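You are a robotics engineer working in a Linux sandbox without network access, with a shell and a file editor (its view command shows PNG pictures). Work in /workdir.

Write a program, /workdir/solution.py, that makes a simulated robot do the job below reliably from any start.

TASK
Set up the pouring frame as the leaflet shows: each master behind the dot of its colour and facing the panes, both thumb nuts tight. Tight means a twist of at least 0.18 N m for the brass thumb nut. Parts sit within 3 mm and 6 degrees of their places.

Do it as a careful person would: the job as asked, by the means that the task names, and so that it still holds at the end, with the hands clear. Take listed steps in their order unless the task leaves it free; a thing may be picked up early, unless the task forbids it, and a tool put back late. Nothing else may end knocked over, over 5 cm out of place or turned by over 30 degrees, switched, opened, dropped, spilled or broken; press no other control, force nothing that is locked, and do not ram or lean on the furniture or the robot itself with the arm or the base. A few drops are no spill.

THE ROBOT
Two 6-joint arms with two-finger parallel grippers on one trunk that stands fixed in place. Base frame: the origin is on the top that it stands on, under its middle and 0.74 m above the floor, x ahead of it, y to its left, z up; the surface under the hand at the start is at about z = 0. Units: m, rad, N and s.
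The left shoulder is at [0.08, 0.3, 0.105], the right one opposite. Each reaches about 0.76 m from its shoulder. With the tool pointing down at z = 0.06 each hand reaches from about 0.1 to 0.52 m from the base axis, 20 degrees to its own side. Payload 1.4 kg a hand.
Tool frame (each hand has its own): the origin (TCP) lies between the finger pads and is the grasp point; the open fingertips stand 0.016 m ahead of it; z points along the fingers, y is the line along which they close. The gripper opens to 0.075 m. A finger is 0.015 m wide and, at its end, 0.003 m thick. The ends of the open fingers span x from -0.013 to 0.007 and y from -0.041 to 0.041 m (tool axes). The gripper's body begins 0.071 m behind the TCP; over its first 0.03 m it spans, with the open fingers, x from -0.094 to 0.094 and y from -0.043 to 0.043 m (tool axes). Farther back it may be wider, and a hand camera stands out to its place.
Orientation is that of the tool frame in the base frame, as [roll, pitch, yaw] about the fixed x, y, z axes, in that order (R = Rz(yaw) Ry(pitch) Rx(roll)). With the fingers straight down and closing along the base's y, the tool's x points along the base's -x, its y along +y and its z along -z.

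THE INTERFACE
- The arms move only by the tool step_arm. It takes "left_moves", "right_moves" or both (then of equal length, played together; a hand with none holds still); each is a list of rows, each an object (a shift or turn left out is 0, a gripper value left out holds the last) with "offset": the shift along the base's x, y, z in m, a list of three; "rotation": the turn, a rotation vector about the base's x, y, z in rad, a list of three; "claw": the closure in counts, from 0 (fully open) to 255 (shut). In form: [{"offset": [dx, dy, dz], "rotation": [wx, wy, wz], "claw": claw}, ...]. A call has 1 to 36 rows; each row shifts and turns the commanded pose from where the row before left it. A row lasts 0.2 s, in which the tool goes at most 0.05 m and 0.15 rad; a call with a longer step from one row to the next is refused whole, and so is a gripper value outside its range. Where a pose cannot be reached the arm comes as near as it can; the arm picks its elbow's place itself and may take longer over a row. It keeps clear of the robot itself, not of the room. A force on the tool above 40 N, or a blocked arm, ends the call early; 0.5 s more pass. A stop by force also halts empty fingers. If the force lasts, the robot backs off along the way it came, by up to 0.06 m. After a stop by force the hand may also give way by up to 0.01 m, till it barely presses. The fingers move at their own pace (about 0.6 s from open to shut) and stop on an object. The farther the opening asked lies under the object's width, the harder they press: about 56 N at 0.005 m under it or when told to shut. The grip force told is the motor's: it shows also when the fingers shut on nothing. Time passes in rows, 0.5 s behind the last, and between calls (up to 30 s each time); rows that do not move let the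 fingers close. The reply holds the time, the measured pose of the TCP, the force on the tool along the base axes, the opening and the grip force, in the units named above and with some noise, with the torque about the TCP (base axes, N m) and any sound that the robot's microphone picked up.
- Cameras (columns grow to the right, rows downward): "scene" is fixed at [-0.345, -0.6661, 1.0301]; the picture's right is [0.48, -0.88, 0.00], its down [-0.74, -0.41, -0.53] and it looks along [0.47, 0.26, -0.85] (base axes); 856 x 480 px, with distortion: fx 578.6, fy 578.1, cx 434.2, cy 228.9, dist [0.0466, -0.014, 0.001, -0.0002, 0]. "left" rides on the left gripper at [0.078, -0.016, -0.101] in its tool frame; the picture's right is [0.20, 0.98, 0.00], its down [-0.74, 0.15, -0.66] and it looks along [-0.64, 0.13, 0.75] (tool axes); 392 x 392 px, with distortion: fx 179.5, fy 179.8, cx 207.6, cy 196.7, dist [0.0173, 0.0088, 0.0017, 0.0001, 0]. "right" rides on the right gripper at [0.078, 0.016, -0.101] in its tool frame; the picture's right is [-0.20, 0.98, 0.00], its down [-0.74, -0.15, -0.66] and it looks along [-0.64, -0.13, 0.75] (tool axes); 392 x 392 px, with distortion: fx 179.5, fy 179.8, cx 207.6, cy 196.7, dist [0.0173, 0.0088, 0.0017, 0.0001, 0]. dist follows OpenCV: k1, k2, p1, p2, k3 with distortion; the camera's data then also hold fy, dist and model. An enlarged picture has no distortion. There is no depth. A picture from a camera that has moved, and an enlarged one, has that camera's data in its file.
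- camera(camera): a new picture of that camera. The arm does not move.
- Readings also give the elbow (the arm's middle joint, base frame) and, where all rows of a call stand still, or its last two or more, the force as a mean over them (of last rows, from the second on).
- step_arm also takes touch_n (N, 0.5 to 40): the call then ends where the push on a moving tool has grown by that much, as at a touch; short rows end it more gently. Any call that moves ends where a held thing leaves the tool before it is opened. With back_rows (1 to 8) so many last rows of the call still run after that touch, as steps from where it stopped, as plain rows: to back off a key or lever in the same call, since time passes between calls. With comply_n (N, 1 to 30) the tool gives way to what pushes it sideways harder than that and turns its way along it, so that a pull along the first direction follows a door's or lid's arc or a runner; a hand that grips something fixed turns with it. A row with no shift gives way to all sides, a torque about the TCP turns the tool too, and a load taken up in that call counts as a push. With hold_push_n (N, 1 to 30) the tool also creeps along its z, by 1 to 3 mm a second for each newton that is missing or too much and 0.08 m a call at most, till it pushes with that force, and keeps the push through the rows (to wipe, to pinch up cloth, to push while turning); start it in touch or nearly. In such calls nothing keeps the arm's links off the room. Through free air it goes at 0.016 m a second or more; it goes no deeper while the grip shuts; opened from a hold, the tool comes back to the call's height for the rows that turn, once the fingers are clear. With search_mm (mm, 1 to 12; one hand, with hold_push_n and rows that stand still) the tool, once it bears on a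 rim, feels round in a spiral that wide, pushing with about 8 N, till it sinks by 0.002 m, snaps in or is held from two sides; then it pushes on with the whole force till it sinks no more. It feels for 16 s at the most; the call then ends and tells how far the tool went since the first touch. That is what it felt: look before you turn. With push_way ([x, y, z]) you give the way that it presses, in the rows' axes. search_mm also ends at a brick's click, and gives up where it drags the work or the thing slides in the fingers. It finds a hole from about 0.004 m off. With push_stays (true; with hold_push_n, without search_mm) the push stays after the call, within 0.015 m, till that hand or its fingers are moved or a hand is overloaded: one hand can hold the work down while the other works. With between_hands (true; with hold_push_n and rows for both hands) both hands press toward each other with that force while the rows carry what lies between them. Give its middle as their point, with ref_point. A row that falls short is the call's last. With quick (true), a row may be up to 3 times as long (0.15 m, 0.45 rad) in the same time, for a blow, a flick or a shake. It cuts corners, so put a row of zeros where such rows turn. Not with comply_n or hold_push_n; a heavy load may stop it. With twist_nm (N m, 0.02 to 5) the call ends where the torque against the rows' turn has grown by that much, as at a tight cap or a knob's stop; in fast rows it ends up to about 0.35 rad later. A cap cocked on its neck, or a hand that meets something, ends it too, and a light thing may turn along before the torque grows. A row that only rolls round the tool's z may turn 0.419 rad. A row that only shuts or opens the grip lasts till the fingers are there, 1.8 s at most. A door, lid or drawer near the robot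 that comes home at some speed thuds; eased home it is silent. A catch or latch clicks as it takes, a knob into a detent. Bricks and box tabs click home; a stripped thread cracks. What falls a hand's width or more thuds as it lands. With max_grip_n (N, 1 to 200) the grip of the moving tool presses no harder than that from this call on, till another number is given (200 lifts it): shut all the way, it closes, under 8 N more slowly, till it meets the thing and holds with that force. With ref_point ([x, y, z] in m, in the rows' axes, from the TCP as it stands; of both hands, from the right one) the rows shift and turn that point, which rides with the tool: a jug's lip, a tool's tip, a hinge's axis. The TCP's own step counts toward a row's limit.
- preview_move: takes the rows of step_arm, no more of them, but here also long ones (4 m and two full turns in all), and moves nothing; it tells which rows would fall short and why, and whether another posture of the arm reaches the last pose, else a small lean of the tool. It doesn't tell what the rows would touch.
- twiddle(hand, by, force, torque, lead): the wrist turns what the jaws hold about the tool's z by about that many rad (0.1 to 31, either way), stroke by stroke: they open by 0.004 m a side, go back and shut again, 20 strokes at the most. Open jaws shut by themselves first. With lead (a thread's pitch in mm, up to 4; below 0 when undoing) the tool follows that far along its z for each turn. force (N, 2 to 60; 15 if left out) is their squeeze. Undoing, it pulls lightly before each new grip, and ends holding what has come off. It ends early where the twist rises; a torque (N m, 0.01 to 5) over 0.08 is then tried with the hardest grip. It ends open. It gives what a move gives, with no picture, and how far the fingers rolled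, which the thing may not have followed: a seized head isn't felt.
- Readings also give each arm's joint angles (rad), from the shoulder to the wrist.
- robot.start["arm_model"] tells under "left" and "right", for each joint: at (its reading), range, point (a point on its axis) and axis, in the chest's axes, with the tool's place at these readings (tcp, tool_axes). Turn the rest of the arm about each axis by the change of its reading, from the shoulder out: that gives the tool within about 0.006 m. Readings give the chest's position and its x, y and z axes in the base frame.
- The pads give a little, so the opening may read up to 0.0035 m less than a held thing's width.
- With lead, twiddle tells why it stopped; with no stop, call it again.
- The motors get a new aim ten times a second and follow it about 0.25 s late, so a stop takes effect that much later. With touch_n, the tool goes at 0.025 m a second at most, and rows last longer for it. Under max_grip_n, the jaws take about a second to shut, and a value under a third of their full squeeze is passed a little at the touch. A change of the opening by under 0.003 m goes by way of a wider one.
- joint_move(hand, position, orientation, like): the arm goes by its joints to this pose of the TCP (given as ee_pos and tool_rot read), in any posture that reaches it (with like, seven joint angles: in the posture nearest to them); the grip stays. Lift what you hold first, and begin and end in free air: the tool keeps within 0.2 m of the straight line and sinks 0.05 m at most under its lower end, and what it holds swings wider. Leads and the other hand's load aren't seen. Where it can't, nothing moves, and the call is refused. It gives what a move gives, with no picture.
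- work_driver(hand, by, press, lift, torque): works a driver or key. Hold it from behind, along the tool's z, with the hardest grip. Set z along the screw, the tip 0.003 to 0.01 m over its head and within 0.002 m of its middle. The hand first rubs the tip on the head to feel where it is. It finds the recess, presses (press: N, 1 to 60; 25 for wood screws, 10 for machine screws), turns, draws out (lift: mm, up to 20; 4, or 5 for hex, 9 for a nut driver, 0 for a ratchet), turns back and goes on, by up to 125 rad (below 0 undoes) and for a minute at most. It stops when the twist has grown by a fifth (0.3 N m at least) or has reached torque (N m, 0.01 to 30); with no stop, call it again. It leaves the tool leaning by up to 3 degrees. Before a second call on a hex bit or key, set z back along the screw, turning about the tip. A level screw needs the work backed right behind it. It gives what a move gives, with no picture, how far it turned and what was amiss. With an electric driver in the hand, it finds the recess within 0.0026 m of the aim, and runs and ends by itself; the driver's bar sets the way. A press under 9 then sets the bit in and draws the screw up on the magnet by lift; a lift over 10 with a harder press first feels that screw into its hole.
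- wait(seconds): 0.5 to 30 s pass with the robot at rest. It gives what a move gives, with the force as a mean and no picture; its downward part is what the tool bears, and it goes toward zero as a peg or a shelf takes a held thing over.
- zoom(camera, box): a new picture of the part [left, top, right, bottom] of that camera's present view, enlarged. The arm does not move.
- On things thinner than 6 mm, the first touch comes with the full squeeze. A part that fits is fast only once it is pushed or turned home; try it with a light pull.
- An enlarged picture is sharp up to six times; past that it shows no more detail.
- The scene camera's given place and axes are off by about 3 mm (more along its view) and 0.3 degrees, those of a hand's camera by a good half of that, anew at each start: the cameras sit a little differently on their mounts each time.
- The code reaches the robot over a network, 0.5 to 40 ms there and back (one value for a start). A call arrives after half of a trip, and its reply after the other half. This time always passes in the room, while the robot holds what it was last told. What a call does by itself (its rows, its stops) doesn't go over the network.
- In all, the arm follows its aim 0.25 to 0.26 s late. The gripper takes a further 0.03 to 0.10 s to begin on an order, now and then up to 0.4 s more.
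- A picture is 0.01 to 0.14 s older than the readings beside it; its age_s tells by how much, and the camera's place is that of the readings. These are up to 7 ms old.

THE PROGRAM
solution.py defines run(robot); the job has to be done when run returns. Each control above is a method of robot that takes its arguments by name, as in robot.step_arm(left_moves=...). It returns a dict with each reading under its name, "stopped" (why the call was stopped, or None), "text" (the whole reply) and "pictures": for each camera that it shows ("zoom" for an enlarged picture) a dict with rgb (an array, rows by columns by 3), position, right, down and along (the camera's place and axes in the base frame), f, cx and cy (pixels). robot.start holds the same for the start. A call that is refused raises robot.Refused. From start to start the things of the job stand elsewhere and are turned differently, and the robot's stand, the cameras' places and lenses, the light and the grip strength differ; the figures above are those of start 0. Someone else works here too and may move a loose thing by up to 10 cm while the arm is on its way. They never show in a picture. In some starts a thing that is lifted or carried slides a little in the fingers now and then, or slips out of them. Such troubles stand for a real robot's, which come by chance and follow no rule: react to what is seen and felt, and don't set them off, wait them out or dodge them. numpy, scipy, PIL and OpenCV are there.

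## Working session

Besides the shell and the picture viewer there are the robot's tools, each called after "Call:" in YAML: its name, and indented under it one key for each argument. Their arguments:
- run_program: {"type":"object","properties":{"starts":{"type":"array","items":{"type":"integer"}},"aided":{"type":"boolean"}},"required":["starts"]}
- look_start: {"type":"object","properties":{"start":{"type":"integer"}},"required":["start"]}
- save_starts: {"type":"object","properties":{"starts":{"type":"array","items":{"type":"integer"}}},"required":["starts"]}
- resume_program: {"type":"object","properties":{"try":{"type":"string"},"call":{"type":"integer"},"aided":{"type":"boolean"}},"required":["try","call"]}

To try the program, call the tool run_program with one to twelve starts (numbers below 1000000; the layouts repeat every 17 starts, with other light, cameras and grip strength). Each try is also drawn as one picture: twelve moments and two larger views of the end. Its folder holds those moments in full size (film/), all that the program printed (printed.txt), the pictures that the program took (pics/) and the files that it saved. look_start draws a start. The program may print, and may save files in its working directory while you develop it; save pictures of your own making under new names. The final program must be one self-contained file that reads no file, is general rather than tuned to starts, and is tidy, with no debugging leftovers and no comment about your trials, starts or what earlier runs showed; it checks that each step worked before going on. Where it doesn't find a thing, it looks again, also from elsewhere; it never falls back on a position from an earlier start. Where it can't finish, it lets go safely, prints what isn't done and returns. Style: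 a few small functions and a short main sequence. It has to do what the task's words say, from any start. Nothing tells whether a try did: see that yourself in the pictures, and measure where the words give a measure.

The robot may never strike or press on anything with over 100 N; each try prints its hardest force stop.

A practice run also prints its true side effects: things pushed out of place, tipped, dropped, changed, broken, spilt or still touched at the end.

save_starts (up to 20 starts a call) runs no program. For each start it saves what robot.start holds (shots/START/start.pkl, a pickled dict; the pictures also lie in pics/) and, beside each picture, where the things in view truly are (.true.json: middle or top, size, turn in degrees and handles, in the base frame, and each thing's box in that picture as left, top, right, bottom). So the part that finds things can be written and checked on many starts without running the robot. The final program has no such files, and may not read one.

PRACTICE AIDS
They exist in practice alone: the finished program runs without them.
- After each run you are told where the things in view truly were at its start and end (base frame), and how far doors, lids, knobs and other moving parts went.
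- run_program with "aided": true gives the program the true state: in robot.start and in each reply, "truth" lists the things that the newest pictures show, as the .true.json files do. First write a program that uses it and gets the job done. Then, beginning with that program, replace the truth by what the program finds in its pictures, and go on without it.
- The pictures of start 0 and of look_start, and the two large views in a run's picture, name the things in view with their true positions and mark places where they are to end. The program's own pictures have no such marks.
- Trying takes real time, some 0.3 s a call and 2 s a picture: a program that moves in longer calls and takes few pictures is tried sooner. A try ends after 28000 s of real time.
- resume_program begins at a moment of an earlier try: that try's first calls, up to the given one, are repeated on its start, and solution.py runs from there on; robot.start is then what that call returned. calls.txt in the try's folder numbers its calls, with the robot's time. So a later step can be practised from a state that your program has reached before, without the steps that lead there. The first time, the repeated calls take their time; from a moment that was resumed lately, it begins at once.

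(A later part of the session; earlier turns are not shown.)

Call:
run_program:
  starts: [0,1,2,3,4,5,6,7,8,9,10,11]
  aided: true

```text
start 0: the program ran to its end; ended at 2789 s after 1560 calls; force stops 0; side effects: none; picture: runs/021_start0/film.png
truly, at the start (base frame, m): pouring frame middle [0.26, -0.265, 0.056], turned -87.0 degrees; brass sprue former middle [0.051, -0.441, 0.011], turned -60.0 degrees; silver signet master middle [0.263, -0.589, 0.026], turned -86.0 degrees; brass sprue former middle [0.106, -0.666, 0.011], turned 41.0 degrees; gold band master middle [0.257, -0.501, 0.025], turned -86.0 degrees; brass sprue former middle [0.422, -0.74, 0.011], turned -14.0 degrees; copper stone master middle [0.267, -0.633, 0.029], turned -86.0 degrees; brass sprue former middle [0.048, -0.511, 0.011], turned -15.0 degrees; teal heart master middle [0.26, -0.545, 0.025], turned -86.0 degrees; aluminium divider middle [0.273, -0.068, 0.044], turned 6.0 degrees; aluminium divider middle [0.328, -0.062, 0.044], turned 6.0 degrees; aluminium divider middle [0.382, -0.056, 0.044], turned 6.0 degrees; clear pane middle [0.355, -0.584, 0.04], turned -90.0 degrees; clear pane middle [0.397, -0.585, 0.04], turned -90.0 degrees; blue top plate middle [0.378, -0.325, 0.005], turned -98.0 degrees; brass thumb nut middle [0.216, -0.706, 0.008], turned -89.0 degrees
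truly, at the end (base frame, m): pouring frame middle [0.261, -0.265, 0.056], turned -87.0 degrees; silver signet master middle [0.263, -0.589, 0.026], turned -86.0 degrees; brass sprue former middle [0.262, -0.29, 0.02], turned -154.0 degrees; gold band master middle [0.257, -0.501, 0.025], turned -86.0 degrees; brass sprue former middle [0.157, -0.067, 0.008], turned -11.0 degrees; copper stone master middle [0.266, -0.633, 0.029], turned -86.0 degrees; teal heart master middle [0.26, -0.545, 0.025], turned -86.0 degrees; aluminium divider middle [0.273, -0.068, 0.044], turned 6.0 degrees; aluminium divider middle [0.328, -0.062, 0.044], turned 6.0 degrees; aluminium divider middle [0.382, -0.056, 0.044], turned 6.0 degrees; clear pane middle [0.358, -0.584, 0.04], turned -90.0 degrees; clear pane middle [0.397, -0.585, 0.04], turned -90.0 degrees; blue top plate middle [0.261, -0.266, 0.091], turned 93.0 degrees; brass thumb nut middle [0.307, -0.644, 0.008], turned -57.0 degrees; brass thumb nut middle [0.317, -0.609, 0.008], turned 125.0 degrees; green signet pattern middle [0.212, 0.445, 0.026], turned 0.0 degrees
The pouring frame is set up.

start 1: the program ran to its end; ended at 1077 s after 564 calls; force stops 0; side effects: none; picture: runs/021_start1/film.png
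truly, at the start (base frame, m): pouring frame middle [0.319, 0.085, 0.056], turned -94.0 degrees; brass sprue former middle [0.418, 0.068, 0.01], turned -24.0 degrees; silver signet master middle [0.315, -0.202, 0.026], turned -95.0 degrees; brass sprue former middle [0.352, -0.43, 0.011], turned 116.0 degrees; gold band master middle [0.323, -0.114, 0.025], turned -95.0 degrees; brass sprue former middle [0.491, -0.131, 0.011], turned 92.0 degrees; copper stone master middle [0.311, -0.245, 0.029], turned -95.0 degrees; brass sprue former middle [0.123, -0.191, 0.011], turned -151.0 degrees; teal heart master middle [0.319, -0.158, 0.025], turned -95.0 degrees; aluminium divider middle [0.295, 0.306, 0.044], turned -5.0 degrees; aluminium divider middle [0.349, 0.301, 0.044], turned -5.0 degrees; aluminium divider middle [0.404, 0.296, 0.044], turned -5.0 degrees; clear pane middle [0.385, -0.224, 0.04], turned -88.0 degrees; clear pane middle [0.427, -0.223, 0.04], turned -88.0 degrees; blue top plate middle [0.416, 0.037, 0.005], turned -93.0 degrees; brass thumb nut middle [0.278, -0.398, 0.008], turned -67.0 degrees
truly, at the end (base frame, m): pouring frame middle [0.319, 0.085, 0.056], turned -94.0 degrees; brass sprue former middle [0.418, 0.068, 0.01], turned -24.0 degrees; silver signet master middle [0.315, -0.201, 0.026], turned -95.0 degrees; brass sprue former middle [0.316, 0.061, 0.02], turned 36.0 degrees; gold band master middle [0.303, -0.082, 0.014], turned 33.0 degrees; brass sprue former middle [0.321, 0.11, 0.02], turned 26.0 degrees; copper stone master middle [0.316, 0.061, 0.046], turned -94.0 degrees; brass sprue former middle [0.312, 0.01, 0.02], turned -36.0 degrees; teal heart master middle [0.312, 0.01, 0.042], turned -94.0 degrees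; aluminium divider middle [0.295, 0.306, 0.044], turned -5.0 degrees; aluminium divider middle [0.349, 0.301, 0.044], turned -5.0 degrees; aluminium divider middle [0.404, 0.296, 0.044], turned -5.0 degrees; clear pane middle [0.385, -0.224, 0.04], turned -88.0 degrees; clear pane middle [0.427, -0.223, 0.04], turned -88.0 degrees; blue top plate middle [0.416, 0.037, 0.005], turned -93.0 degrees; brass thumb nut middle [0.278, -0.398, 0.008], turned -67.0 degrees
The pouring frame is set up.

start 2: the program ran to its end; ended at 3424 s after 1565 calls; force stops 0; side effects: none; picture: runs/021_start2/film.png
truly, at the start (base frame, m): pouring frame middle [0.339, 0.187, 0.056], turned -90.0 degrees; brass sprue former middle [0.109, 0.024, 0.011], turned -154.0 degrees; brass sprue former middle [0.259, 0.034, 0.011], turned 39.0 degrees; gold band master middle [0.316, -0.029, 0.025], turned -90.0 degrees; brass sprue former middle [0.314, 0.03, 0.011], turned 122.0 degrees; brass sprue former middle [0.078, -0.093, 0.011], turned -65.0 degrees; teal heart master middle [0.316, -0.073, 0.025], turned -90.0 degrees; aluminium divider middle [0.3, 0.391, 0.044], turned 4.0 degrees; aluminium divider middle [0.355, 0.395, 0.044], turned 4.0 degrees; aluminium divider middle [0.41, 0.399, 0.044], turned 4.0 degrees; clear pane middle [0.404, -0.101, 0.04], turned -72.0 degrees; clear pane middle [0.444, -0.088, 0.04], turned -72.0 degrees; blue top plate middle [0.46, 0.182, 0.005], turned -90.0 degrees; brass thumb nut middle [0.386, -0.25, 0.008], turned -51.0 degrees; brass thumb nut middle [0.2, -0.166, 0.008], turned -74.0 degrees; divider board middle [0.355, 0.395, 0.008], turned -86.0 degrees
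truly, at the end (base frame, m): pouring frame middle [0.34, 0.187, 0.056], turned -90.0 degrees; brass sprue former middle [0.34, 0.161, 0.02], turned -122.0 degrees; silver signet master middle [0.34, 0.262, 0.043], turned 90.0 degrees; brass sprue former middle [0.34, 0.211, 0.02], turned 97.0 degrees; gold band master middle [0.34, 0.213, 0.042], turned -92.0 degrees; copper stone master middle [0.34, 0.159, 0.046], turned -89.0 degrees; brass sprue former middle [0.34, 0.262, 0.02], turned 160.0 degrees; aluminium divider middle [0.38, 0.436, 0.017], turned -86.0 degrees; aluminium divider middle [0.395, 0.172, 0.003], turned -70.0 degrees; aluminium divider middle [0.391, 0.462, 0.003], turned 87.0 degrees; clear pane middle [0.404, -0.101, 0.04], turned -72.0 degrees; clear pane middle [0.444, -0.088, 0.04], turned -72.0 degrees; blue top plate middle [0.46, 0.182, 0.005], turned -90.0 degrees; brass thumb nut middle [0.386, -0.25, 0.008], turned -51.0 degrees; valve plunger middle [0.238, -0.445, 0.035], turned -90.0 degrees; valve parts board middle [0.262, -0.469, 0.01], turned -90.0 degrees
The pouring frame is set up.

start 3: the program ran to its end; ended at 3081 s after 1497 calls; force stops 1, the hardest at 42 N; side effects: none; picture: runs/021_start3/film.png
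truly, at the start (base frame, m): pouring frame middle [0.331, 0.064, 0.056], turned -95.0 degrees; brass sprue former middle [0.323, -0.41, 0.011], turned 168.0 degrees; silver signet master middle [0.317, -0.232, 0.026], turned -90.0 degrees; brass sprue former middle [0.408, -0.428, 0.011], turned 30.0 degrees; gold band master middle [0.317, -0.144, 0.025], turned -90.0 degrees; brass sprue former middle [0.119, -0.136, 0.011], turned -43.0 degrees; copper stone master middle [0.317, -0.276, 0.029], turned -90.0 degrees; brass sprue former middle [0.531, -0.251, 0.011], turned 89.0 degrees; teal heart master middle [0.317, -0.188, 0.025], turned -90.0 degrees; aluminium divider middle [0.254, 0.296, 0.044], turned -18.0 degrees; aluminium divider middle [0.306, 0.279, 0.044], turned -18.0 degrees; aluminium divider middle [0.358, 0.262, 0.044], turned -18.0 degrees; clear pane middle [0.397, -0.213, 0.04], turned -87.0 degrees; clear pane middle [0.439, -0.21, 0.04], turned -87.0 degrees; blue top plate middle [0.432, 0.038, 0.005], turned -88.0 degrees; brass thumb nut middle [0.238, -0.367, 0.008], turned 64.0 degrees
truly, at the end (base frame, m): pouring frame middle [0.331, 0.064, 0.056], turned -95.0 degrees; brass sprue former middle [0.231, -0.064, 0.008], turned 163.0 degrees; silver signet master middle [0.317, -0.232, 0.026], turned -90.0 degrees; brass sprue former middle [0.482, -0.192, 0.008], turned 174.0 degrees; gold band master middle [0.317, -0.144, 0.025], turned -90.0 degrees; brass sprue former middle [0.325, -0.01, 0.02], turned -16.0 degrees; copper stone master middle [0.317, -0.276, 0.029], turned -90.0 degrees; brass sprue former middle [0.18, -0.053, 0.008], turned 179.0 degrees; teal heart master middle [0.317, -0.188, 0.025], turned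 -90.0 degrees; aluminium divider middle [0.254, 0.296, 0.044], turned -18.0 degrees; aluminium divider middle [0.306, 0.279, 0.044], turned -18.0 degrees; aluminium divider middle [0.358, 0.262, 0.044], turned -18.0 degrees; clear pane middle [0.397, -0.212, 0.04], turned -87.0 degrees; clear pane middle [0.436, -0.209, 0.04], turned -87.0 degrees; blue top plate middle [0.432, 0.038, 0.005], turned -88.0 degrees; brass thumb nut middle [0.238, -0.367, 0.008], turned 64.0 degrees
The pouring frame is set up.

start 4: the program ran to its end; ended at 1508 s after 818 calls; force stops 0; side effects: none; picture: runs/021_start4/film.png
truly, at the start (base frame, m): pouring frame middle [0.346, 0.177, 0.056], turned -95.0 degrees; brass sprue former middle [0.519, -0.187, 0.011], turned 146.0 degrees; silver signet master middle [0.315, -0.101, 0.026], turned -85.0 degrees; brass sprue former middle [0.13, -0.09, 0.011], turned -171.0 degrees; gold band master middle [0.308, -0.014, 0.025], turned -85.0 degrees; brass sprue former middle [0.24, 0.11, 0.011], turned -81.0 degrees; copper stone master middle [0.319, -0.145, 0.029], turned -85.0 degrees; brass sprue former middle [0.165, 0.092, 0.011], turned -11.0 degrees; teal heart master middle [0.312, -0.057, 0.025], turned -85.0 degrees; aluminium divider middle [0.341, 0.39, 0.044], turned -11.0 degrees; aluminium divider middle [0.395, 0.38, 0.044], turned -11.0 degrees; aluminium divider middle [0.449, 0.369, 0.044], turned -11.0 degrees; clear pane middle [0.388, -0.1, 0.04], turned -94.0 degrees; clear pane middle [0.43, -0.104, 0.04], turned -94.0 degrees; blue top plate middle [0.468, 0.189, 0.005], turned -89.0 degrees; brass thumb nut middle [0.131, -0.157, 0.008], turned -117.0 degrees
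truly, at the end (base frame, m): pouring frame middle [0.346, 0.177, 0.056], turned -95.0 degrees; brass sprue former middle [0.344, 0.152, 0.02], turned 82.0 degrees; silver signet master middle [0.353, 0.253, 0.043], turned 85.0 degrees; brass sprue former middle [0.353, 0.252, 0.02], turned 65.0 degrees; gold band master middle [0.349, 0.202, 0.042], turned -95.0 degrees; brass sprue former middle [0.339, 0.103, 0.02], turned 140.0 degrees; copper stone master middle [0.345, 0.152, 0.046], turned 77.0 degrees; brass sprue former middle [0.349, 0.202, 0.02], turned 60.0 degrees; teal heart master middle [0.338, 0.103, 0.042], turned 85.0 degrees; aluminium divider middle [0.341, 0.39, 0.044], turned -11.0 degrees; aluminium divider middle [0.395, 0.38, 0.044], turned -11.0 degrees; aluminium divider middle [0.449, 0.369, 0.044], turned -11.0 degrees; clear pane middle [0.388, -0.1, 0.04], turned -94.0 degrees; clear pane middle [0.43, -0.104, 0.04], turned -94.0 degrees; blue top plate middle [0.468, 0.189, 0.005], turned -89.0 degrees; brass thumb nut middle [0.131, -0.157, 0.008], turned -117.0 degrees
The pouring frame is set up.

start 5: the program ran to its end; ended at 3064 s after 1283 calls; force stops 0; side effects: none; picture: runs/021_start5/film.png
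truly, at the start (base frame, m): pouring frame middle [0.29, 0.046, 0.056], turned -88.0 degrees; brass sprue former middle [0.334, -0.313, 0.011], turned 119.0 degrees; silver signet master middle [0.3, -0.22, 0.026], turned -97.0 degrees; brass sprue former middle [0.174, 0.054, 0.011], turned -148.0 degrees; gold band master middle [0.311, -0.132, 0.025], turned -97.0 degrees; brass sprue former middle [0.489, -0.321, 0.011], turned 100.0 degrees; copper stone master middle [0.295, -0.263, 0.029], turned -97.0 degrees; brass sprue former middle [0.445, 0.014, 0.011], turned -34.0 degrees; teal heart master middle [0.306, -0.176, 0.025], turned -97.0 degrees; aluminium divider middle [0.305, 0.234, 0.044], turned -2.0 degrees; aluminium divider middle [0.36, 0.232, 0.044], turned -2.0 degrees; clear pane middle [0.454, -0.179, 0.04], turned -86.0 degrees; clear pane middle [0.496, -0.177, 0.04], turned -86.0 degrees; blue top plate middle [0.47, 0.238, 0.005], turned 84.0 degrees; brass thumb nut middle [0.155, -0.213, 0.008], turned 144.0 degrees; brass thumb nut middle [0.323, -0.39, 0.008], turned -90.0 degrees
truly, at the end (base frame, m): pouring frame middle [0.29, 0.046, 0.056], turned -88.0 degrees; brass sprue former middle [0.291, 0.021, 0.02], turned -13.0 degrees; silver signet master middle [0.288, 0.121, 0.043], turned -88.0 degrees; gold band master middle [0.289, 0.072, 0.042], turned -88.0 degrees; brass sprue former middle [0.293, -0.029, 0.02], turned -64.0 degrees; copper stone master middle [0.291, 0.021, 0.046], turned -88.0 degrees; brass sprue former middle [0.288, 0.121, 0.02], turned 164.0 degrees; teal heart master middle [0.293, -0.028, 0.042], turned -88.0 degrees; aluminium divider middle [0.361, 0.082, 0.012], turned -178.0 degrees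; aluminium divider middle [0.158, -0.152, 0.003], turned 79.0 degrees; aluminium divider middle [0.354, 0.096, 0.003], turned 82.0 degrees; clear pane middle [0.454, -0.179, 0.04], turned -86.0 degrees; clear pane middle [0.496, -0.177, 0.04], turned -86.0 degrees; blue top plate middle [0.29, 0.047, 0.091], turned -88.0 degrees; brass thumb nut middle [0.155, -0.213, 0.008], turned 144.0 degrees; brass thumb nut middle [0.323, -0.39, 0.008], turned -90.0 degrees
The pouring frame is set up.

start 6: the program ran to its end; ended at 3185 s after 1446 calls; force stops 0; side effects: none; picture: runs/021_start6/film.png
truly, at the start (base frame, m): pouring frame middle [0.312, 0.089, 0.056], turned -87.0 degrees; brass sprue former middle [0.14, -0.232, 0.011], turned -148.0 degrees; silver signet master middle [0.333, -0.224, 0.026], turned -88.0 degrees; brass sprue former middle [0.395, 0.052, 0.011], turned 115.0 degrees; gold band master middle [0.329, -0.136, 0.025], turned -88.0 degrees; brass sprue former middle [0.207, -0.063, 0.011], turned -109.0 degrees; copper stone master middle [0.335, -0.268, 0.029], turned -88.0 degrees; brass sprue former middle [0.12, -0.137, 0.011], turned -31.0 degrees; teal heart master middle [0.331, -0.18, 0.025], turned -88.0 degrees; aluminium divider middle [0.279, 0.283, 0.044], turned 5.0 degrees; aluminium divider middle [0.334, 0.288, 0.044], turned 5.0 degrees; aluminium divider middle [0.388, 0.293, 0.044], turned 5.0 degrees; clear pane middle [0.428, -0.221, 0.04], turned -85.0 degrees; clear pane middle [0.469, -0.218, 0.04], turned -85.0 degrees; blue top plate middle [0.447, 0.07, 0.005], turned -90.0 degrees; brass thumb nut middle [0.269, -0.33, 0.008], turned -117.0 degrees
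truly, at the end (base frame, m): pouring frame middle [0.312, 0.089, 0.056], turned -87.0 degrees; brass sprue former middle [0.057, -0.111, 0.008], turned 120.0 degrees; silver signet master middle [0.333, -0.224, 0.026], turned -87.0 degrees; brass sprue former middle [0.196, -0.014, 0.008], turned -42.0 degrees; gold band master middle [0.329, -0.136, 0.025], turned -87.0 degrees; brass sprue former middle [0.233, -0.053, 0.008], turned 10.0 degrees; copper stone master middle [0.335, -0.268, 0.029], turned -87.0 degrees; brass sprue former middle [0.317, 0.014, 0.02], turned 19.0 degrees; teal heart master middle [0.331, -0.18, 0.025], turned -87.0 degrees; aluminium divider middle [0.279, 0.283, 0.044], turned 5.0 degrees; aluminium divider middle [0.334, 0.288, 0.044], turned 5.0 degrees; aluminium divider middle [0.388, 0.293, 0.044], turned 5.0 degrees; clear pane middle [0.428, -0.221, 0.04], turned -85.0 degrees; clear pane middle [0.469, -0.218, 0.04], turned -85.0 degrees; blue top plate middle [0.447, 0.07, 0.005], turned -90.0 degrees; brass thumb nut middle [0.269, -0.33, 0.008], turned -117.0 degrees
The pouring frame is set up.

start 7: the program ran to its end; ended at 2460 s after 1149 calls; force stops 0; side effects: none; picture: runs/021_start7/film.png
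truly, at the start (base frame, m): pouring frame middle [0.322, 0.076, 0.056], turned -90.0 degrees; brass sprue former middle [0.494, 0.001, 0.011], turned -124.0 degrees; silver signet master middle [0.219, -0.197, 0.026], turned -97.0 degrees; brass sprue former middle [0.254, 0.11, 0.011], turned 16.0 degrees; gold band master middle [0.229, -0.11, 0.025], turned -97.0 degrees; brass sprue former middle [0.32, -0.383, 0.011], turned 94.0 degrees; copper stone master middle [0.213, -0.241, 0.029], turned -97.0 degrees; brass sprue former middle [0.54, -0.267, 0.011], turned 72.0 degrees; teal heart master middle [0.224, -0.154, 0.025], turned -97.0 degrees; aluminium divider middle [0.25, 0.308, 0.044], turned -6.0 degrees; aluminium divider middle [0.304, 0.303, 0.044], turned -6.0 degrees; aluminium divider middle [0.359, 0.297, 0.044], turned -6.0 degrees; clear pane middle [0.394, -0.189, 0.04], turned -98.0 degrees; clear pane middle [0.436, -0.196, 0.04], turned -98.0 degrees; blue top plate middle [0.427, 0.064, 0.005], turned -84.0 degrees; brass thumb nut middle [0.278, -0.323, 0.008], turned -16.0 degrees
truly, at the end (base frame, m): pouring frame middle [0.322, 0.076, 0.056], turned -90.0 degrees; brass sprue former middle [0.322, 0.001, 0.02], turned -125.0 degrees; silver signet master middle [0.218, -0.197, 0.026], turned -97.0 degrees; gold band master middle [0.323, 0.102, 0.042], turned -90.0 degrees; brass sprue former middle [0.322, 0.051, 0.02], turned 7.0 degrees; copper stone master middle [0.326, 0.041, 0.027], turned 88.0 degrees; brass sprue former middle [0.323, 0.102, 0.02], turned -19.0 degrees; teal heart master middle [0.322, 0.001, 0.042], turned 90.0 degrees; aluminium divider middle [0.25, 0.308, 0.044], turned -6.0 degrees; aluminium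 divider middle [0.304, 0.303, 0.044], turned -6.0 degrees; aluminium divider middle [0.359, 0.297, 0.044], turned -6.0 degrees; clear pane middle [0.394, -0.189, 0.04], turned -98.0 degrees; clear pane middle [0.436, -0.196, 0.04], turned -98.0 degrees; blue top plate middle [0.427, 0.064, 0.005], turned -84.0 degrees; brass thumb nut middle [0.278, -0.323, 0.008], turned -16.0 degrees; brass thumb nut middle [0.216, -0.316, 0.008], turned -87.0 degrees
The pouring frame is set up.

start 8: the program ran to its end; ended at 3664 s after 1423 calls; force stops 0; side effects: none; picture: runs/021_start8/film.png
truly, at the start (base frame, m): pouring frame middle [0.322, 0.177, 0.056], turned -92.0 degrees; brass sprue former middle [0.122, -0.054, 0.011], turned -81.0 degrees; silver signet master middle [0.331, -0.119, 0.026], turned -90.0 degrees; brass sprue former middle [0.398, 0.066, 0.011], turned 82.0 degrees; gold band master middle [0.331, -0.031, 0.025], turned -90.0 degrees; brass sprue former middle [0.242, 0.134, 0.011], turned 8.0 degrees; copper stone master middle [0.331, -0.163, 0.029], turned -90.0 degrees; brass sprue former middle [0.244, 0.038, 0.011], turned 54.0 degrees; teal heart master middle [0.331, -0.075, 0.025], turned -90.0 degrees; aluminium divider middle [0.26, 0.393, 0.044], turned 8.0 degrees; aluminium divider middle [0.314, 0.401, 0.044], turned 8.0 degrees; aluminium divider middle [0.369, 0.408, 0.044], turned 8.0 degrees; clear pane middle [0.398, -0.135, 0.04], turned -94.0 degrees; clear pane middle [0.44, -0.138, 0.04], turned -94.0 degrees; blue top plate middle [0.447, 0.17, 0.005], turned -90.0 degrees; brass thumb nut middle [0.282, -0.282, 0.008], turned -106.0 degrees
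truly, at the end (base frame, m): pouring frame middle [0.322, 0.177, 0.056], turned -92.0 degrees; silver signet master middle [0.325, 0.251, 0.043], turned 87.0 degrees; brass sprue former middle [0.321, 0.152, 0.02], turned 20.0 degrees; gold band master middle [0.324, 0.2, 0.042], turned -91.0 degrees; brass sprue former middle [0.323, 0.202, 0.02], turned 111.0 degrees; copper stone master middle [0.321, 0.152, 0.046], turned -92.0 degrees; brass sprue former middle [0.325, 0.252, 0.02], turned 113.0 degrees; teal heart master middle [0.32, 0.102, 0.042], turned -92.0 degrees; aluminium divider middle [0.32, 0.127, 0.046], turned 88.0 degrees; aluminium divider middle [0.277, 0.394, 0.044], turned 5.0 degrees; aluminium divider middle [0.151, 0.082, 0.003], turned 91.0 degrees; blue top plate middle [0.447, 0.17, 0.005], turned -90.0 degrees; brass thumb nut middle [0.282, -0.282, 0.008], turned -106.0 degrees; wax runner middle [0.279, 0.504, 0.009], turned -70.0 degrees; wax runner middle [0.279, 0.605, 0.009], turned -90.0 degrees; divider board middle [0.281, 0.394, 0.008], turned -85.0 degrees
The pouring frame is set up.

start 9: the program ran to its end; ended at 2225 s after 1180 calls; force stops 0; side effects: none; picture: runs/021_start9/film.png
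truly, at the start (base frame, m): pouring frame middle [0.354, -0.017, 0.056], turned -87.0 degrees; brass sprue former middle [0.271, -0.129, 0.011], turned -107.0 degrees; silver signet master middle [0.247, -0.337, 0.026], turned -77.0 degrees; brass sprue former middle [0.454, -0.124, 0.011], turned 8.0 degrees; gold band master middle [0.228, -0.251, 0.025], turned -77.0 degrees; brass sprue former middle [0.383, -0.523, 0.011], turned -169.0 degrees; copper stone master middle [0.256, -0.38, 0.029], turned -77.0 degrees; brass sprue former middle [0.211, -0.07, 0.011], turned -159.0 degrees; teal heart master middle [0.237, -0.294, 0.025], turned -77.0 degrees; aluminium divider middle [0.149, 0.131, 0.044], turned -32.0 degrees; aluminium divider middle [0.195, 0.102, 0.044], turned -32.0 degrees; aluminium divider middle [0.242, 0.073, 0.044], turned -32.0 degrees; clear pane middle [0.391, -0.322, 0.04], turned -80.0 degrees; clear pane middle [0.432, -0.315, 0.04], turned -80.0 degrees; blue top plate middle [0.47, 0.038, 0.005], turned -95.0 degrees; brass thumb nut middle [0.196, -0.462, 0.008], turned -117.0 degrees
truly, at the end (base frame, m): pouring frame middle [0.354, -0.017, 0.056], turned -87.0 degrees; brass sprue former middle [0.375, -0.098, 0.024], turned -104.0 degrees; silver signet master middle [0.323, -0.28, 0.004], turned -131.0 degrees; brass sprue former middle [0.355, -0.042, 0.02], turned -67.0 degrees; gold band master middle [0.173, -0.15, 0.009], turned -100.0 degrees; brass sprue former middle [0.35, 0.058, 0.02], turned -90.0 degrees; copper stone master middle [0.356, -0.042, 0.046], turned 97.0 degrees; brass sprue former middle [0.352, 0.009, 0.02], turned -140.0 degrees; teal heart master middle [0.359, -0.09, 0.028], turned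 93.0 degrees; clear pane middle [0.393, -0.322, 0.04], turned -80.0 degrees; clear pane middle [0.432, -0.315, 0.04], turned -80.0 degrees; blue top plate middle [0.47, 0.038, 0.005], turned -95.0 degrees; brass thumb nut middle [0.196, -0.462, 0.008], turned -117.0 degrees; brass thumb nut middle [0.412, -0.467, 0.008], turned -92.0 degrees; brass strainer middle [0.19, -0.645, 0.024], turned -90.0 degrees; valve spring middle [0.19, -0.693, 0.026], turned -90.0 degrees
The pouring frame is set up.

start 10: the program ran to its end; ended at 2625 s after 1335 calls; force stops 0; side effects: none; picture: runs/021_start10/film.png
truly, at the start (base frame, m): pouring frame middle [0.36, 0.189, 0.056], turned -90.0 degrees; brass sprue former middle [0.463, 0.089, 0.011], turned 168.0 degrees; silver signet master middle [0.191, -0.078, 0.026], turned -71.0 degrees; brass sprue former middle [0.508, -0.16, 0.011], turned -169.0 degrees; gold band master middle [0.163, 0.005, 0.025], turned -71.0 degrees; brass sprue former middle [0.24, -0.23, 0.011], turned -56.0 degrees; copper stone master middle [0.206, -0.12, 0.029], turned -71.0 degrees; brass sprue former middle [0.552, -0.251, 0.011], turned -162.0 degrees; teal heart master middle [0.177, -0.037, 0.025], turned -71.0 degrees; aluminium divider middle [0.203, 0.408, 0.044], turned -15.0 degrees; aluminium divider middle [0.256, 0.394, 0.044], turned -15.0 degrees; aluminium divider middle [0.309, 0.379, 0.044], turned -15.0 degrees; clear pane middle [0.382, -0.088, 0.04], turned -86.0 degrees; clear pane middle [0.424, -0.085, 0.04], turned -86.0 degrees; blue top plate middle [0.477, 0.271, 0.005], turned 82.0 degrees; brass thumb nut middle [0.138, -0.225, 0.008], turned -57.0 degrees
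truly, at the end (base frame, m): pouring frame middle [0.36, 0.189, 0.056], turned -90.0 degrees; brass sprue former middle [0.212, 0.033, 0.008], turned 8.0 degrees; silver signet master middle [0.191, -0.078, 0.026], turned -71.0 degrees; brass sprue former middle [0.36, 0.164, 0.02], turned 148.0 degrees; gold band master middle [0.361, 0.215, 0.042], turned 99.0 degrees; brass sprue former middle [0.36, 0.114, 0.02], turned -37.0 degrees; copper stone master middle [0.359, 0.164, 0.046], turned 96.0 degrees; brass sprue former middle [0.36, 0.214, 0.02], turned -115.0 degrees; teal heart master middle [0.36, 0.113, 0.042], turned 90.0 degrees; aluminium divider middle [0.203, 0.408, 0.044], turned -15.0 degrees; aluminium divider middle [0.256, 0.394, 0.044], turned -15.0 degrees; aluminium divider middle [0.309, 0.379, 0.044], turned -15.0 degrees; clear pane middle [0.382, -0.088, 0.04], turned -86.0 degrees; clear pane middle [0.424, -0.085, 0.04], turned -86.0 degrees; blue top plate middle [0.477, 0.271, 0.005], turned 82.0 degrees; brass thumb nut middle [0.138, -0.225, 0.008], turned -57.0 degrees
The pouring frame is set up.

start 11: the program ran to its end; ended at 3014 s after 1538 calls; force stops 0; side effects: none; picture: runs/021_start11/film.png
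truly, at the start (base frame, m): pouring frame middle [0.346, 0.172, 0.056], turned -85.0 degrees; brass sprue former middle [0.492, -0.081, 0.011], turned -37.0 degrees; silver signet master middle [0.31, -0.09, 0.026], turned -86.0 degrees; brass sprue former middle [0.254, 0.218, 0.011], turned 93.0 degrees; gold band master middle [0.303, -0.002, 0.025], turned -86.0 degrees; brass sprue former middle [0.264, 0.137, 0.011], turned -39.0 degrees; copper stone master middle [0.314, -0.134, 0.029], turned -86.0 degrees; brass sprue former middle [0.189, -0.026, 0.011], turned -39.0 degrees; teal heart master middle [0.307, -0.046, 0.025], turned -86.0 degrees; aluminium divider middle [0.287, 0.388, 0.044], turned 7.0 degrees; aluminium divider middle [0.342, 0.395, 0.044], turned 7.0 degrees; clear pane middle [0.397, -0.107, 0.04], turned -92.0 degrees; clear pane middle [0.439, -0.109, 0.04], turned -92.0 degrees; blue top plate middle [0.455, 0.197, 0.005], turned -93.0 degrees; brass thumb nut middle [0.268, -0.215, 0.008], turned 146.0 degrees; brass thumb nut middle [0.331, -0.257, 0.008], turned 57.0 degrees
truly, at the end (base frame, m): pouring frame middle [0.346, 0.172, 0.056], turned -85.0 degrees; brass sprue former middle [0.194, -0.119, 0.008], turned -153.0 degrees; silver signet master middle [0.338, 0.246, 0.043], turned -84.0 degrees; brass sprue former middle [0.339, 0.246, 0.02], turned 143.0 degrees; gold band master middle [0.343, 0.197, 0.042], turned -84.0 degrees; brass sprue former middle [0.353, 0.097, 0.02], turned 177.0 degrees; copper stone master middle [0.366, 0.135, 0.019], turned -125.0 degrees; brass sprue former middle [0.343, 0.197, 0.02], turned 57.0 degrees; teal heart master middle [0.353, 0.096, 0.042], turned -84.0 degrees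; aluminium divider middle [0.232, 0.382, 0.044], turned 7.0 degrees; aluminium divider middle [0.164, -0.018, 0.04], turned 142.0 degrees; aluminium divider middle [0.397, 0.204, 0.003], turned -5.0 degrees; clear pane middle [0.397, -0.107, 0.04], turned -92.0 degrees; clear pane middle [0.439, -0.109, 0.04], turned -92.0 degrees; blue top plate middle [0.455, 0.197, 0.005], turned -93.0 degrees; brass thumb nut middle [0.268, -0.215, 0.008], turned 146.0 degrees
The pouring frame is set up.
```

```bash
cd /workdir; ls; ls dev; wc -l dev/*.py; ls runs | tail -30
```

```text
__pycache__
dev
pics
runs
shots
solution.py
start0
007_start6.pkl
007_start7.pkl
__pycache__
a_geom.py
b_vision.py
build.py
c1.py
c2.py
c3.py
c4.py
c_shapes.py
d1.py
d2.py
d3.py
d4.py
d5.py
d6.py
d7.py
d8.py
d_kin.py
e1.py
e_arm.py
ed.py
err1.py
err2.py
err3.py
f2.py
f3.py
f_sight.py
fake.py
fit.py
g.py
g2.py
g3.py
g_plan.py
geo.py
h_hands.py
i_find.py
k_main.py
kin.py
lags.py
lg.py
lib.py
lint.py
list.py
mkdrop.py
mm.py
mont.py
mv.py
ns.py
s1.py
s2.py
s3.py
s4.py
shp.py
sl.py
st.py
t1.py
t10.py
t2.py
t3.py
t4.py
t5.py
t6.py
t7.py
t8.py
t9.py
t_kin.py
t_plan.py
top.py
v
vis.py
w1.py
w2.py
w3.py
w4.py
x1.py
x2.py
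x3.py
x4.py
x5.py
x_body.py
y_aid.py
y_drop.py
z_util.py
   189 dev/a_geom.py
   133 dev/b_vision.py
     5 dev/build.py
    24 dev/c1.py
    11 dev/c2.py
     8 dev/c3.py
    16 dev/c4.py
   120 dev/c_shapes.py
     7 dev/d1.py
     8 dev/d2.py
    28 dev/d3.py
    15 dev/d4.py
     6 dev/d5.py
    18 dev/d6.py
    17 dev/d7.py
    32 dev/d8.py
    94 dev/d_kin.py
   172 dev/e1.py
   129 dev/e_arm.py
     4 dev/ed.py
    15 dev/err1.py
    31 dev/err2.py
    32 dev/err3.py
    11 dev/f2.py
    16 dev/f3.py
   203 dev/f_sight.py
    81 dev/fake.py
    88 dev/fit.py
    17 dev/g.py
    17 dev/g2.py
    45 dev/g3.py
   163 dev/g_plan.py
    70 dev/geo.py
   196 dev/h_hands.py
   371 dev/i_find.py
   178 dev/k_main.py
    34 dev/kin.py
    10 dev/lags.py
     6 dev/lg.py
    42 dev/lib.py
    11 dev/lint.py
    13 dev/list.py
    73 dev/mkdrop.py
     7 dev/mm.py
    14 dev/mont.py
    22 dev/mv.py
    20 dev/ns.py
     9 dev/s1.py
    23 dev/s2.py
    16 dev/s3.py
     6 dev/s4.py
    49 dev/shp.py
    20 dev/sl.py
     9 dev/st.py
    15 dev/t1.py
    16 dev/t10.py
    14 dev/t2.py
    18 dev/t3.py
    11 dev/t4.py
    18 dev/t5.py
    20 dev/t6.py
    16 dev/t7.py
    12 dev/t8.py
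    30 dev/t9.py
    11 dev/t_kin.py
    39 dev/t_plan.py
    14 dev/top.py
    37 dev/vis.py
    20 dev/w1.py
    12 dev/w2.py
    10 dev/w3.py
    18 dev/w4.py
    51 dev/x1.py
    13 dev/x2.py
    19 dev/x3.py
    15 dev/x4.py
    68 dev/x5.py
    23 dev/x_body.py
    92 dev/y_aid.py
    68 dev/y_drop.py
    19 dev/z_util.py
  3653 total
017_start34
017_start35
017_start37
017_start41
017_start47
017_start48
017_start5
017_start50
017_start8
017_start9
018_start0
019_start34
019_start37
019_start47
019_start48
019_start50
019_start53
020_start34
021_start0
021_start1
021_start10
021_start11
021_start2
021_start3
021_start4
021_start5
021_start6
021_start7
021_start8
021_start9
```

```bash
cd /workdir; cat dev/k_main.py
```

```text
# ---------------------------------------------------------------- the job

ATTEMPTS, MOVES = 6, 40


def leaflet(room):
    """The parts in the leaflet's order, each with its seats on the frame."""
    yield "former", [shift(0, y * MM, 9 * MM) for y in CELLS]
    for colour, y in zip(room.dots, CELLS):
        yield colour, [shift(0, y * MM, 22 * MM)]
    yield "divider", [flat(0, y * MM, np.pi / 2, 6 * MM) for y in WALLS]
    yield "pane", [shift(x * MM, 0, DECK * MM) for x in GROOVES]
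    yield "plate", [shift(z=PILLAR_TOP * MM)]
    yield "nut", [shift(0, y * MM, THREAD_TOP * MM) for y in STUDS]


def open_steps(room):
    """The parts that the frame still lacks, each with its free places."""
    steps = [(name, [Place(room.frame, seat, KINDS[name].sink) for seat in seats]) for name, seats in leaflet(room)]
    return [(name, list(filter(room.is_free, places))) for name, places in steps if any(map(room.is_free, places))]


def free_homes(room, part):
    """The empty places on the part's board; a master's hole takes it turned any way."""
    homes = [t.home for t in room.things if isinstance(t, Part) and t.home and part.home and t.home.holder is part.home.holder]
    return [Place(home.holder, home.seat @ flat(0, 0, yaw * DEG), home.sink) for home in homes if room.is_free(home)
            for yaw in (range(0, 180, 20) if part.name in MASTERS else [0])]


def bare_spots(room, part):
    """Spots in the middle of the table that are seen to have room for the part."""
    arm = room.nearest_arm(part.pose[:3, 3])
    travel(room, arm, lookouts(room, arm, MIDDLE)[0])
    view, reach = arm.view(), int((norm(part.shape.points - part.shape.middle, axis=1).max() + 0.02) / CELL)
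    table = from_above(view, arm.eye, table_tints(view, arm.eye), [TABLE_TINT], 0)
    bare = cv2.erode(cv2.medianBlur(table.astype(np.float32), 3), np.ones((2 * reach + 1,) * 2)) > 0.4
    return sorted(GROUND[::8, ::8][bare[::8, ::8]], key=lambda spot: norm(spot - MIDDLE))[:120]


def stop_overs(room, part):
    """Places to set a part down between two grips, in groups: on its board, and on the table in each way it can lie."""
    yield free_homes(room, part)
    tilts = [tilt for tilt in part.kind.rests if -100 < tilt - tilt_of(part.pose) / DEG < 45 and tilt < 180]
    spots = bare_spots(room, part) if tilts else []
    for tilt in tilts:
        yield [Place(None, flat(*spot[:2], yaw_of(room.frame.pose) + 2.4 * k * part.fallen) @ part.shape.resting(0, 0, 0, tilt), 0.0)
               for k, spot in zip(range(160), itertools.cycle(spots))]


def detour(room, part, takes, places):
    """The best stop-over, with the costs of the grips to it; where none leads on to a place, the most upright one."""
    kind, leading, others = part.kind, [], []
    for stops in filter(None, stop_overs(room, part)):
        tilt = tilt_of(stops[0].pose)
        ways, goals = (kind.rescues, places + free_homes(room, part)) if tilt > DEG else (kind.grips, places)
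        onward = np.min([give_costs(room, part, goal, ways) for goal in goals], 0)
        for stop in itertools.takewhile(lambda _: len(leading) < 12, stops):
            costs = give_costs(room, part, stop, part.grips, takes)
            if np.isfinite(costs.min()):
                further = take_costs(room, part, stop.pose, kind.turns, ways, onward).min()
                others.append((costs + 100 * tilt, stop))
                leading += [(costs + further, stop)] * int(np.isfinite(further))
        if leading:
            break
    if not (leading or others and part.fallen):
        raise Trouble("no hand can bring the %s to its place" % part.name)
    return min(leading or others, key=lambda option: option[0].min())


def next_move(room, parts, places):
    """Matches parts to places, a fallen part first, and gives the best move: (part, place, arm, grip)."""
    parts = [part for part in parts if part.fallen][:1] or parts
    ways = parts[0].grips
    takes = np.array([take_costs(room, part, part.pose, part.approaches, ways) for part in parts])
    usable = np.where(np.isfinite(takes).any(0), 0, np.inf)
    gives = np.array([give_costs(room, parts[0], place, ways, usable) for place in places])
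    least = np.minimum((takes[:, None] + gives[None]).min((2, 3)), 99)
    i, j = min(zip(*linear_sum_assignment(least)), key=lambda pair: least[pair])
    costs, place = takes[i] + gives[j], places[j]
    if np.isinf(costs.min()):
        i = takes.min((1, 2)).argmin()
        costs, place = detour(room, parts[i], takes[i], places)
    a, g = np.unravel_index(costs.argmin(), costs.shape)
    return parts[i], place, room.arms[a], ways[g]


def confirm(room, arm, part):
    """Checks that a part stands where it was put."""
    if not (is_seen(room, arm, part, 5 * MM) or is_seen_from_above(room, arm, part)):
        part.lose()
        raise Trouble("the %s is not where it was put" % part.name)


def fit_next(room):
    """Moves the next part to a free place, or to a stop-over; a master that then leans is set anew."""
    for name, places in open_steps(room)[:1]:
        parts = [part for part in room.named(name) if part.known and part.holder is not room.frame]
        if not parts:
            raise Trouble("a %s is not found" % name)
        for _ in range(3):
            part, place, arm, grip = next_move(room, parts, places)
            pick(room, arm, part, grip)
            put_in(room, arm, place)
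            confirm(room, arm, part)
            if name not in MASTERS or part.holder is not room.frame or tilt_of(part.seat) < 4.5 * DEG:
                break
            part.anchor = part.seat


def empty_hands(room):
    """Lifts the hands clear, and takes what they still hold back to where it came from."""
    for arm in room.arms:
        arm.follow(room.clear_above(arm, arm.pose, 0.0, arm.width), pace=0.008, trust=0.0)
        if arm.load:
            put_in(room, arm, arm.load.haunts[0])


def persist(room, step, *args):
    """Does a step; after a trouble, empties the hands, looks again for what is in doubt, and tries in another posture."""
    for attempt in range(ATTEMPTS):
        try:
            if attempt:
                empty_hands(room)
                look_again(room)
            step(room, *args)
            break
        except Trouble as trouble:
            if attempt == ATTEMPTS - 1:
                raise
            print("Trying again, as %s." % trouble)
            for arm in room.arms:
                arm.mishaps.append(arm.q)
    for arm in room.arms:
        arm.mishaps.clear()


def assemble(room):
    for _ in range(MOVES):
        if not open_steps(room):
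            return
        persist(room, fit_next)
    raise Trouble("the parts do not come to stand in their places")


def set_down(room):
    """Lowers what a hand still holds until it rests, lets it go, and parks the arms."""
    for arm in room.arms:
        if arm.load:
            lower(arm, shift(z=-act(arm.load.pose, arm.load.shape.points)[:, 2].min()) @ arm.load.pose, 5 * MM)
            let_go(arm, arm.width + JAW_ROOM)
    park(room, room.arms)


def stand_clear(room):
    for step in (empty_hands, set_down):
        try:
            step(room)
        except Trouble as trouble:
            print("The hands could not be cleared as planned, as %s." % trouble)


def run(robot):
    room = Room(robot)
    try:
        for arm in room.arms:
            wake(arm)
        get_bearings(room)
        persist(room, survey)
        assemble(room)
        for nut in room.named("nut"):
            persist(room, tighten, nut)
        print("The pouring frame is set up.")
    except Trouble as trouble:
        lacking = ["%d x %s" % (len(places), name) for name, places in open_steps(room)] + ["master colours"] * (not room.dots)
        print("Stopped, as %s. Not done: %s." % (trouble, ", ".join(lacking + ["tightening the nuts"])))
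    stand_clear(room)
```

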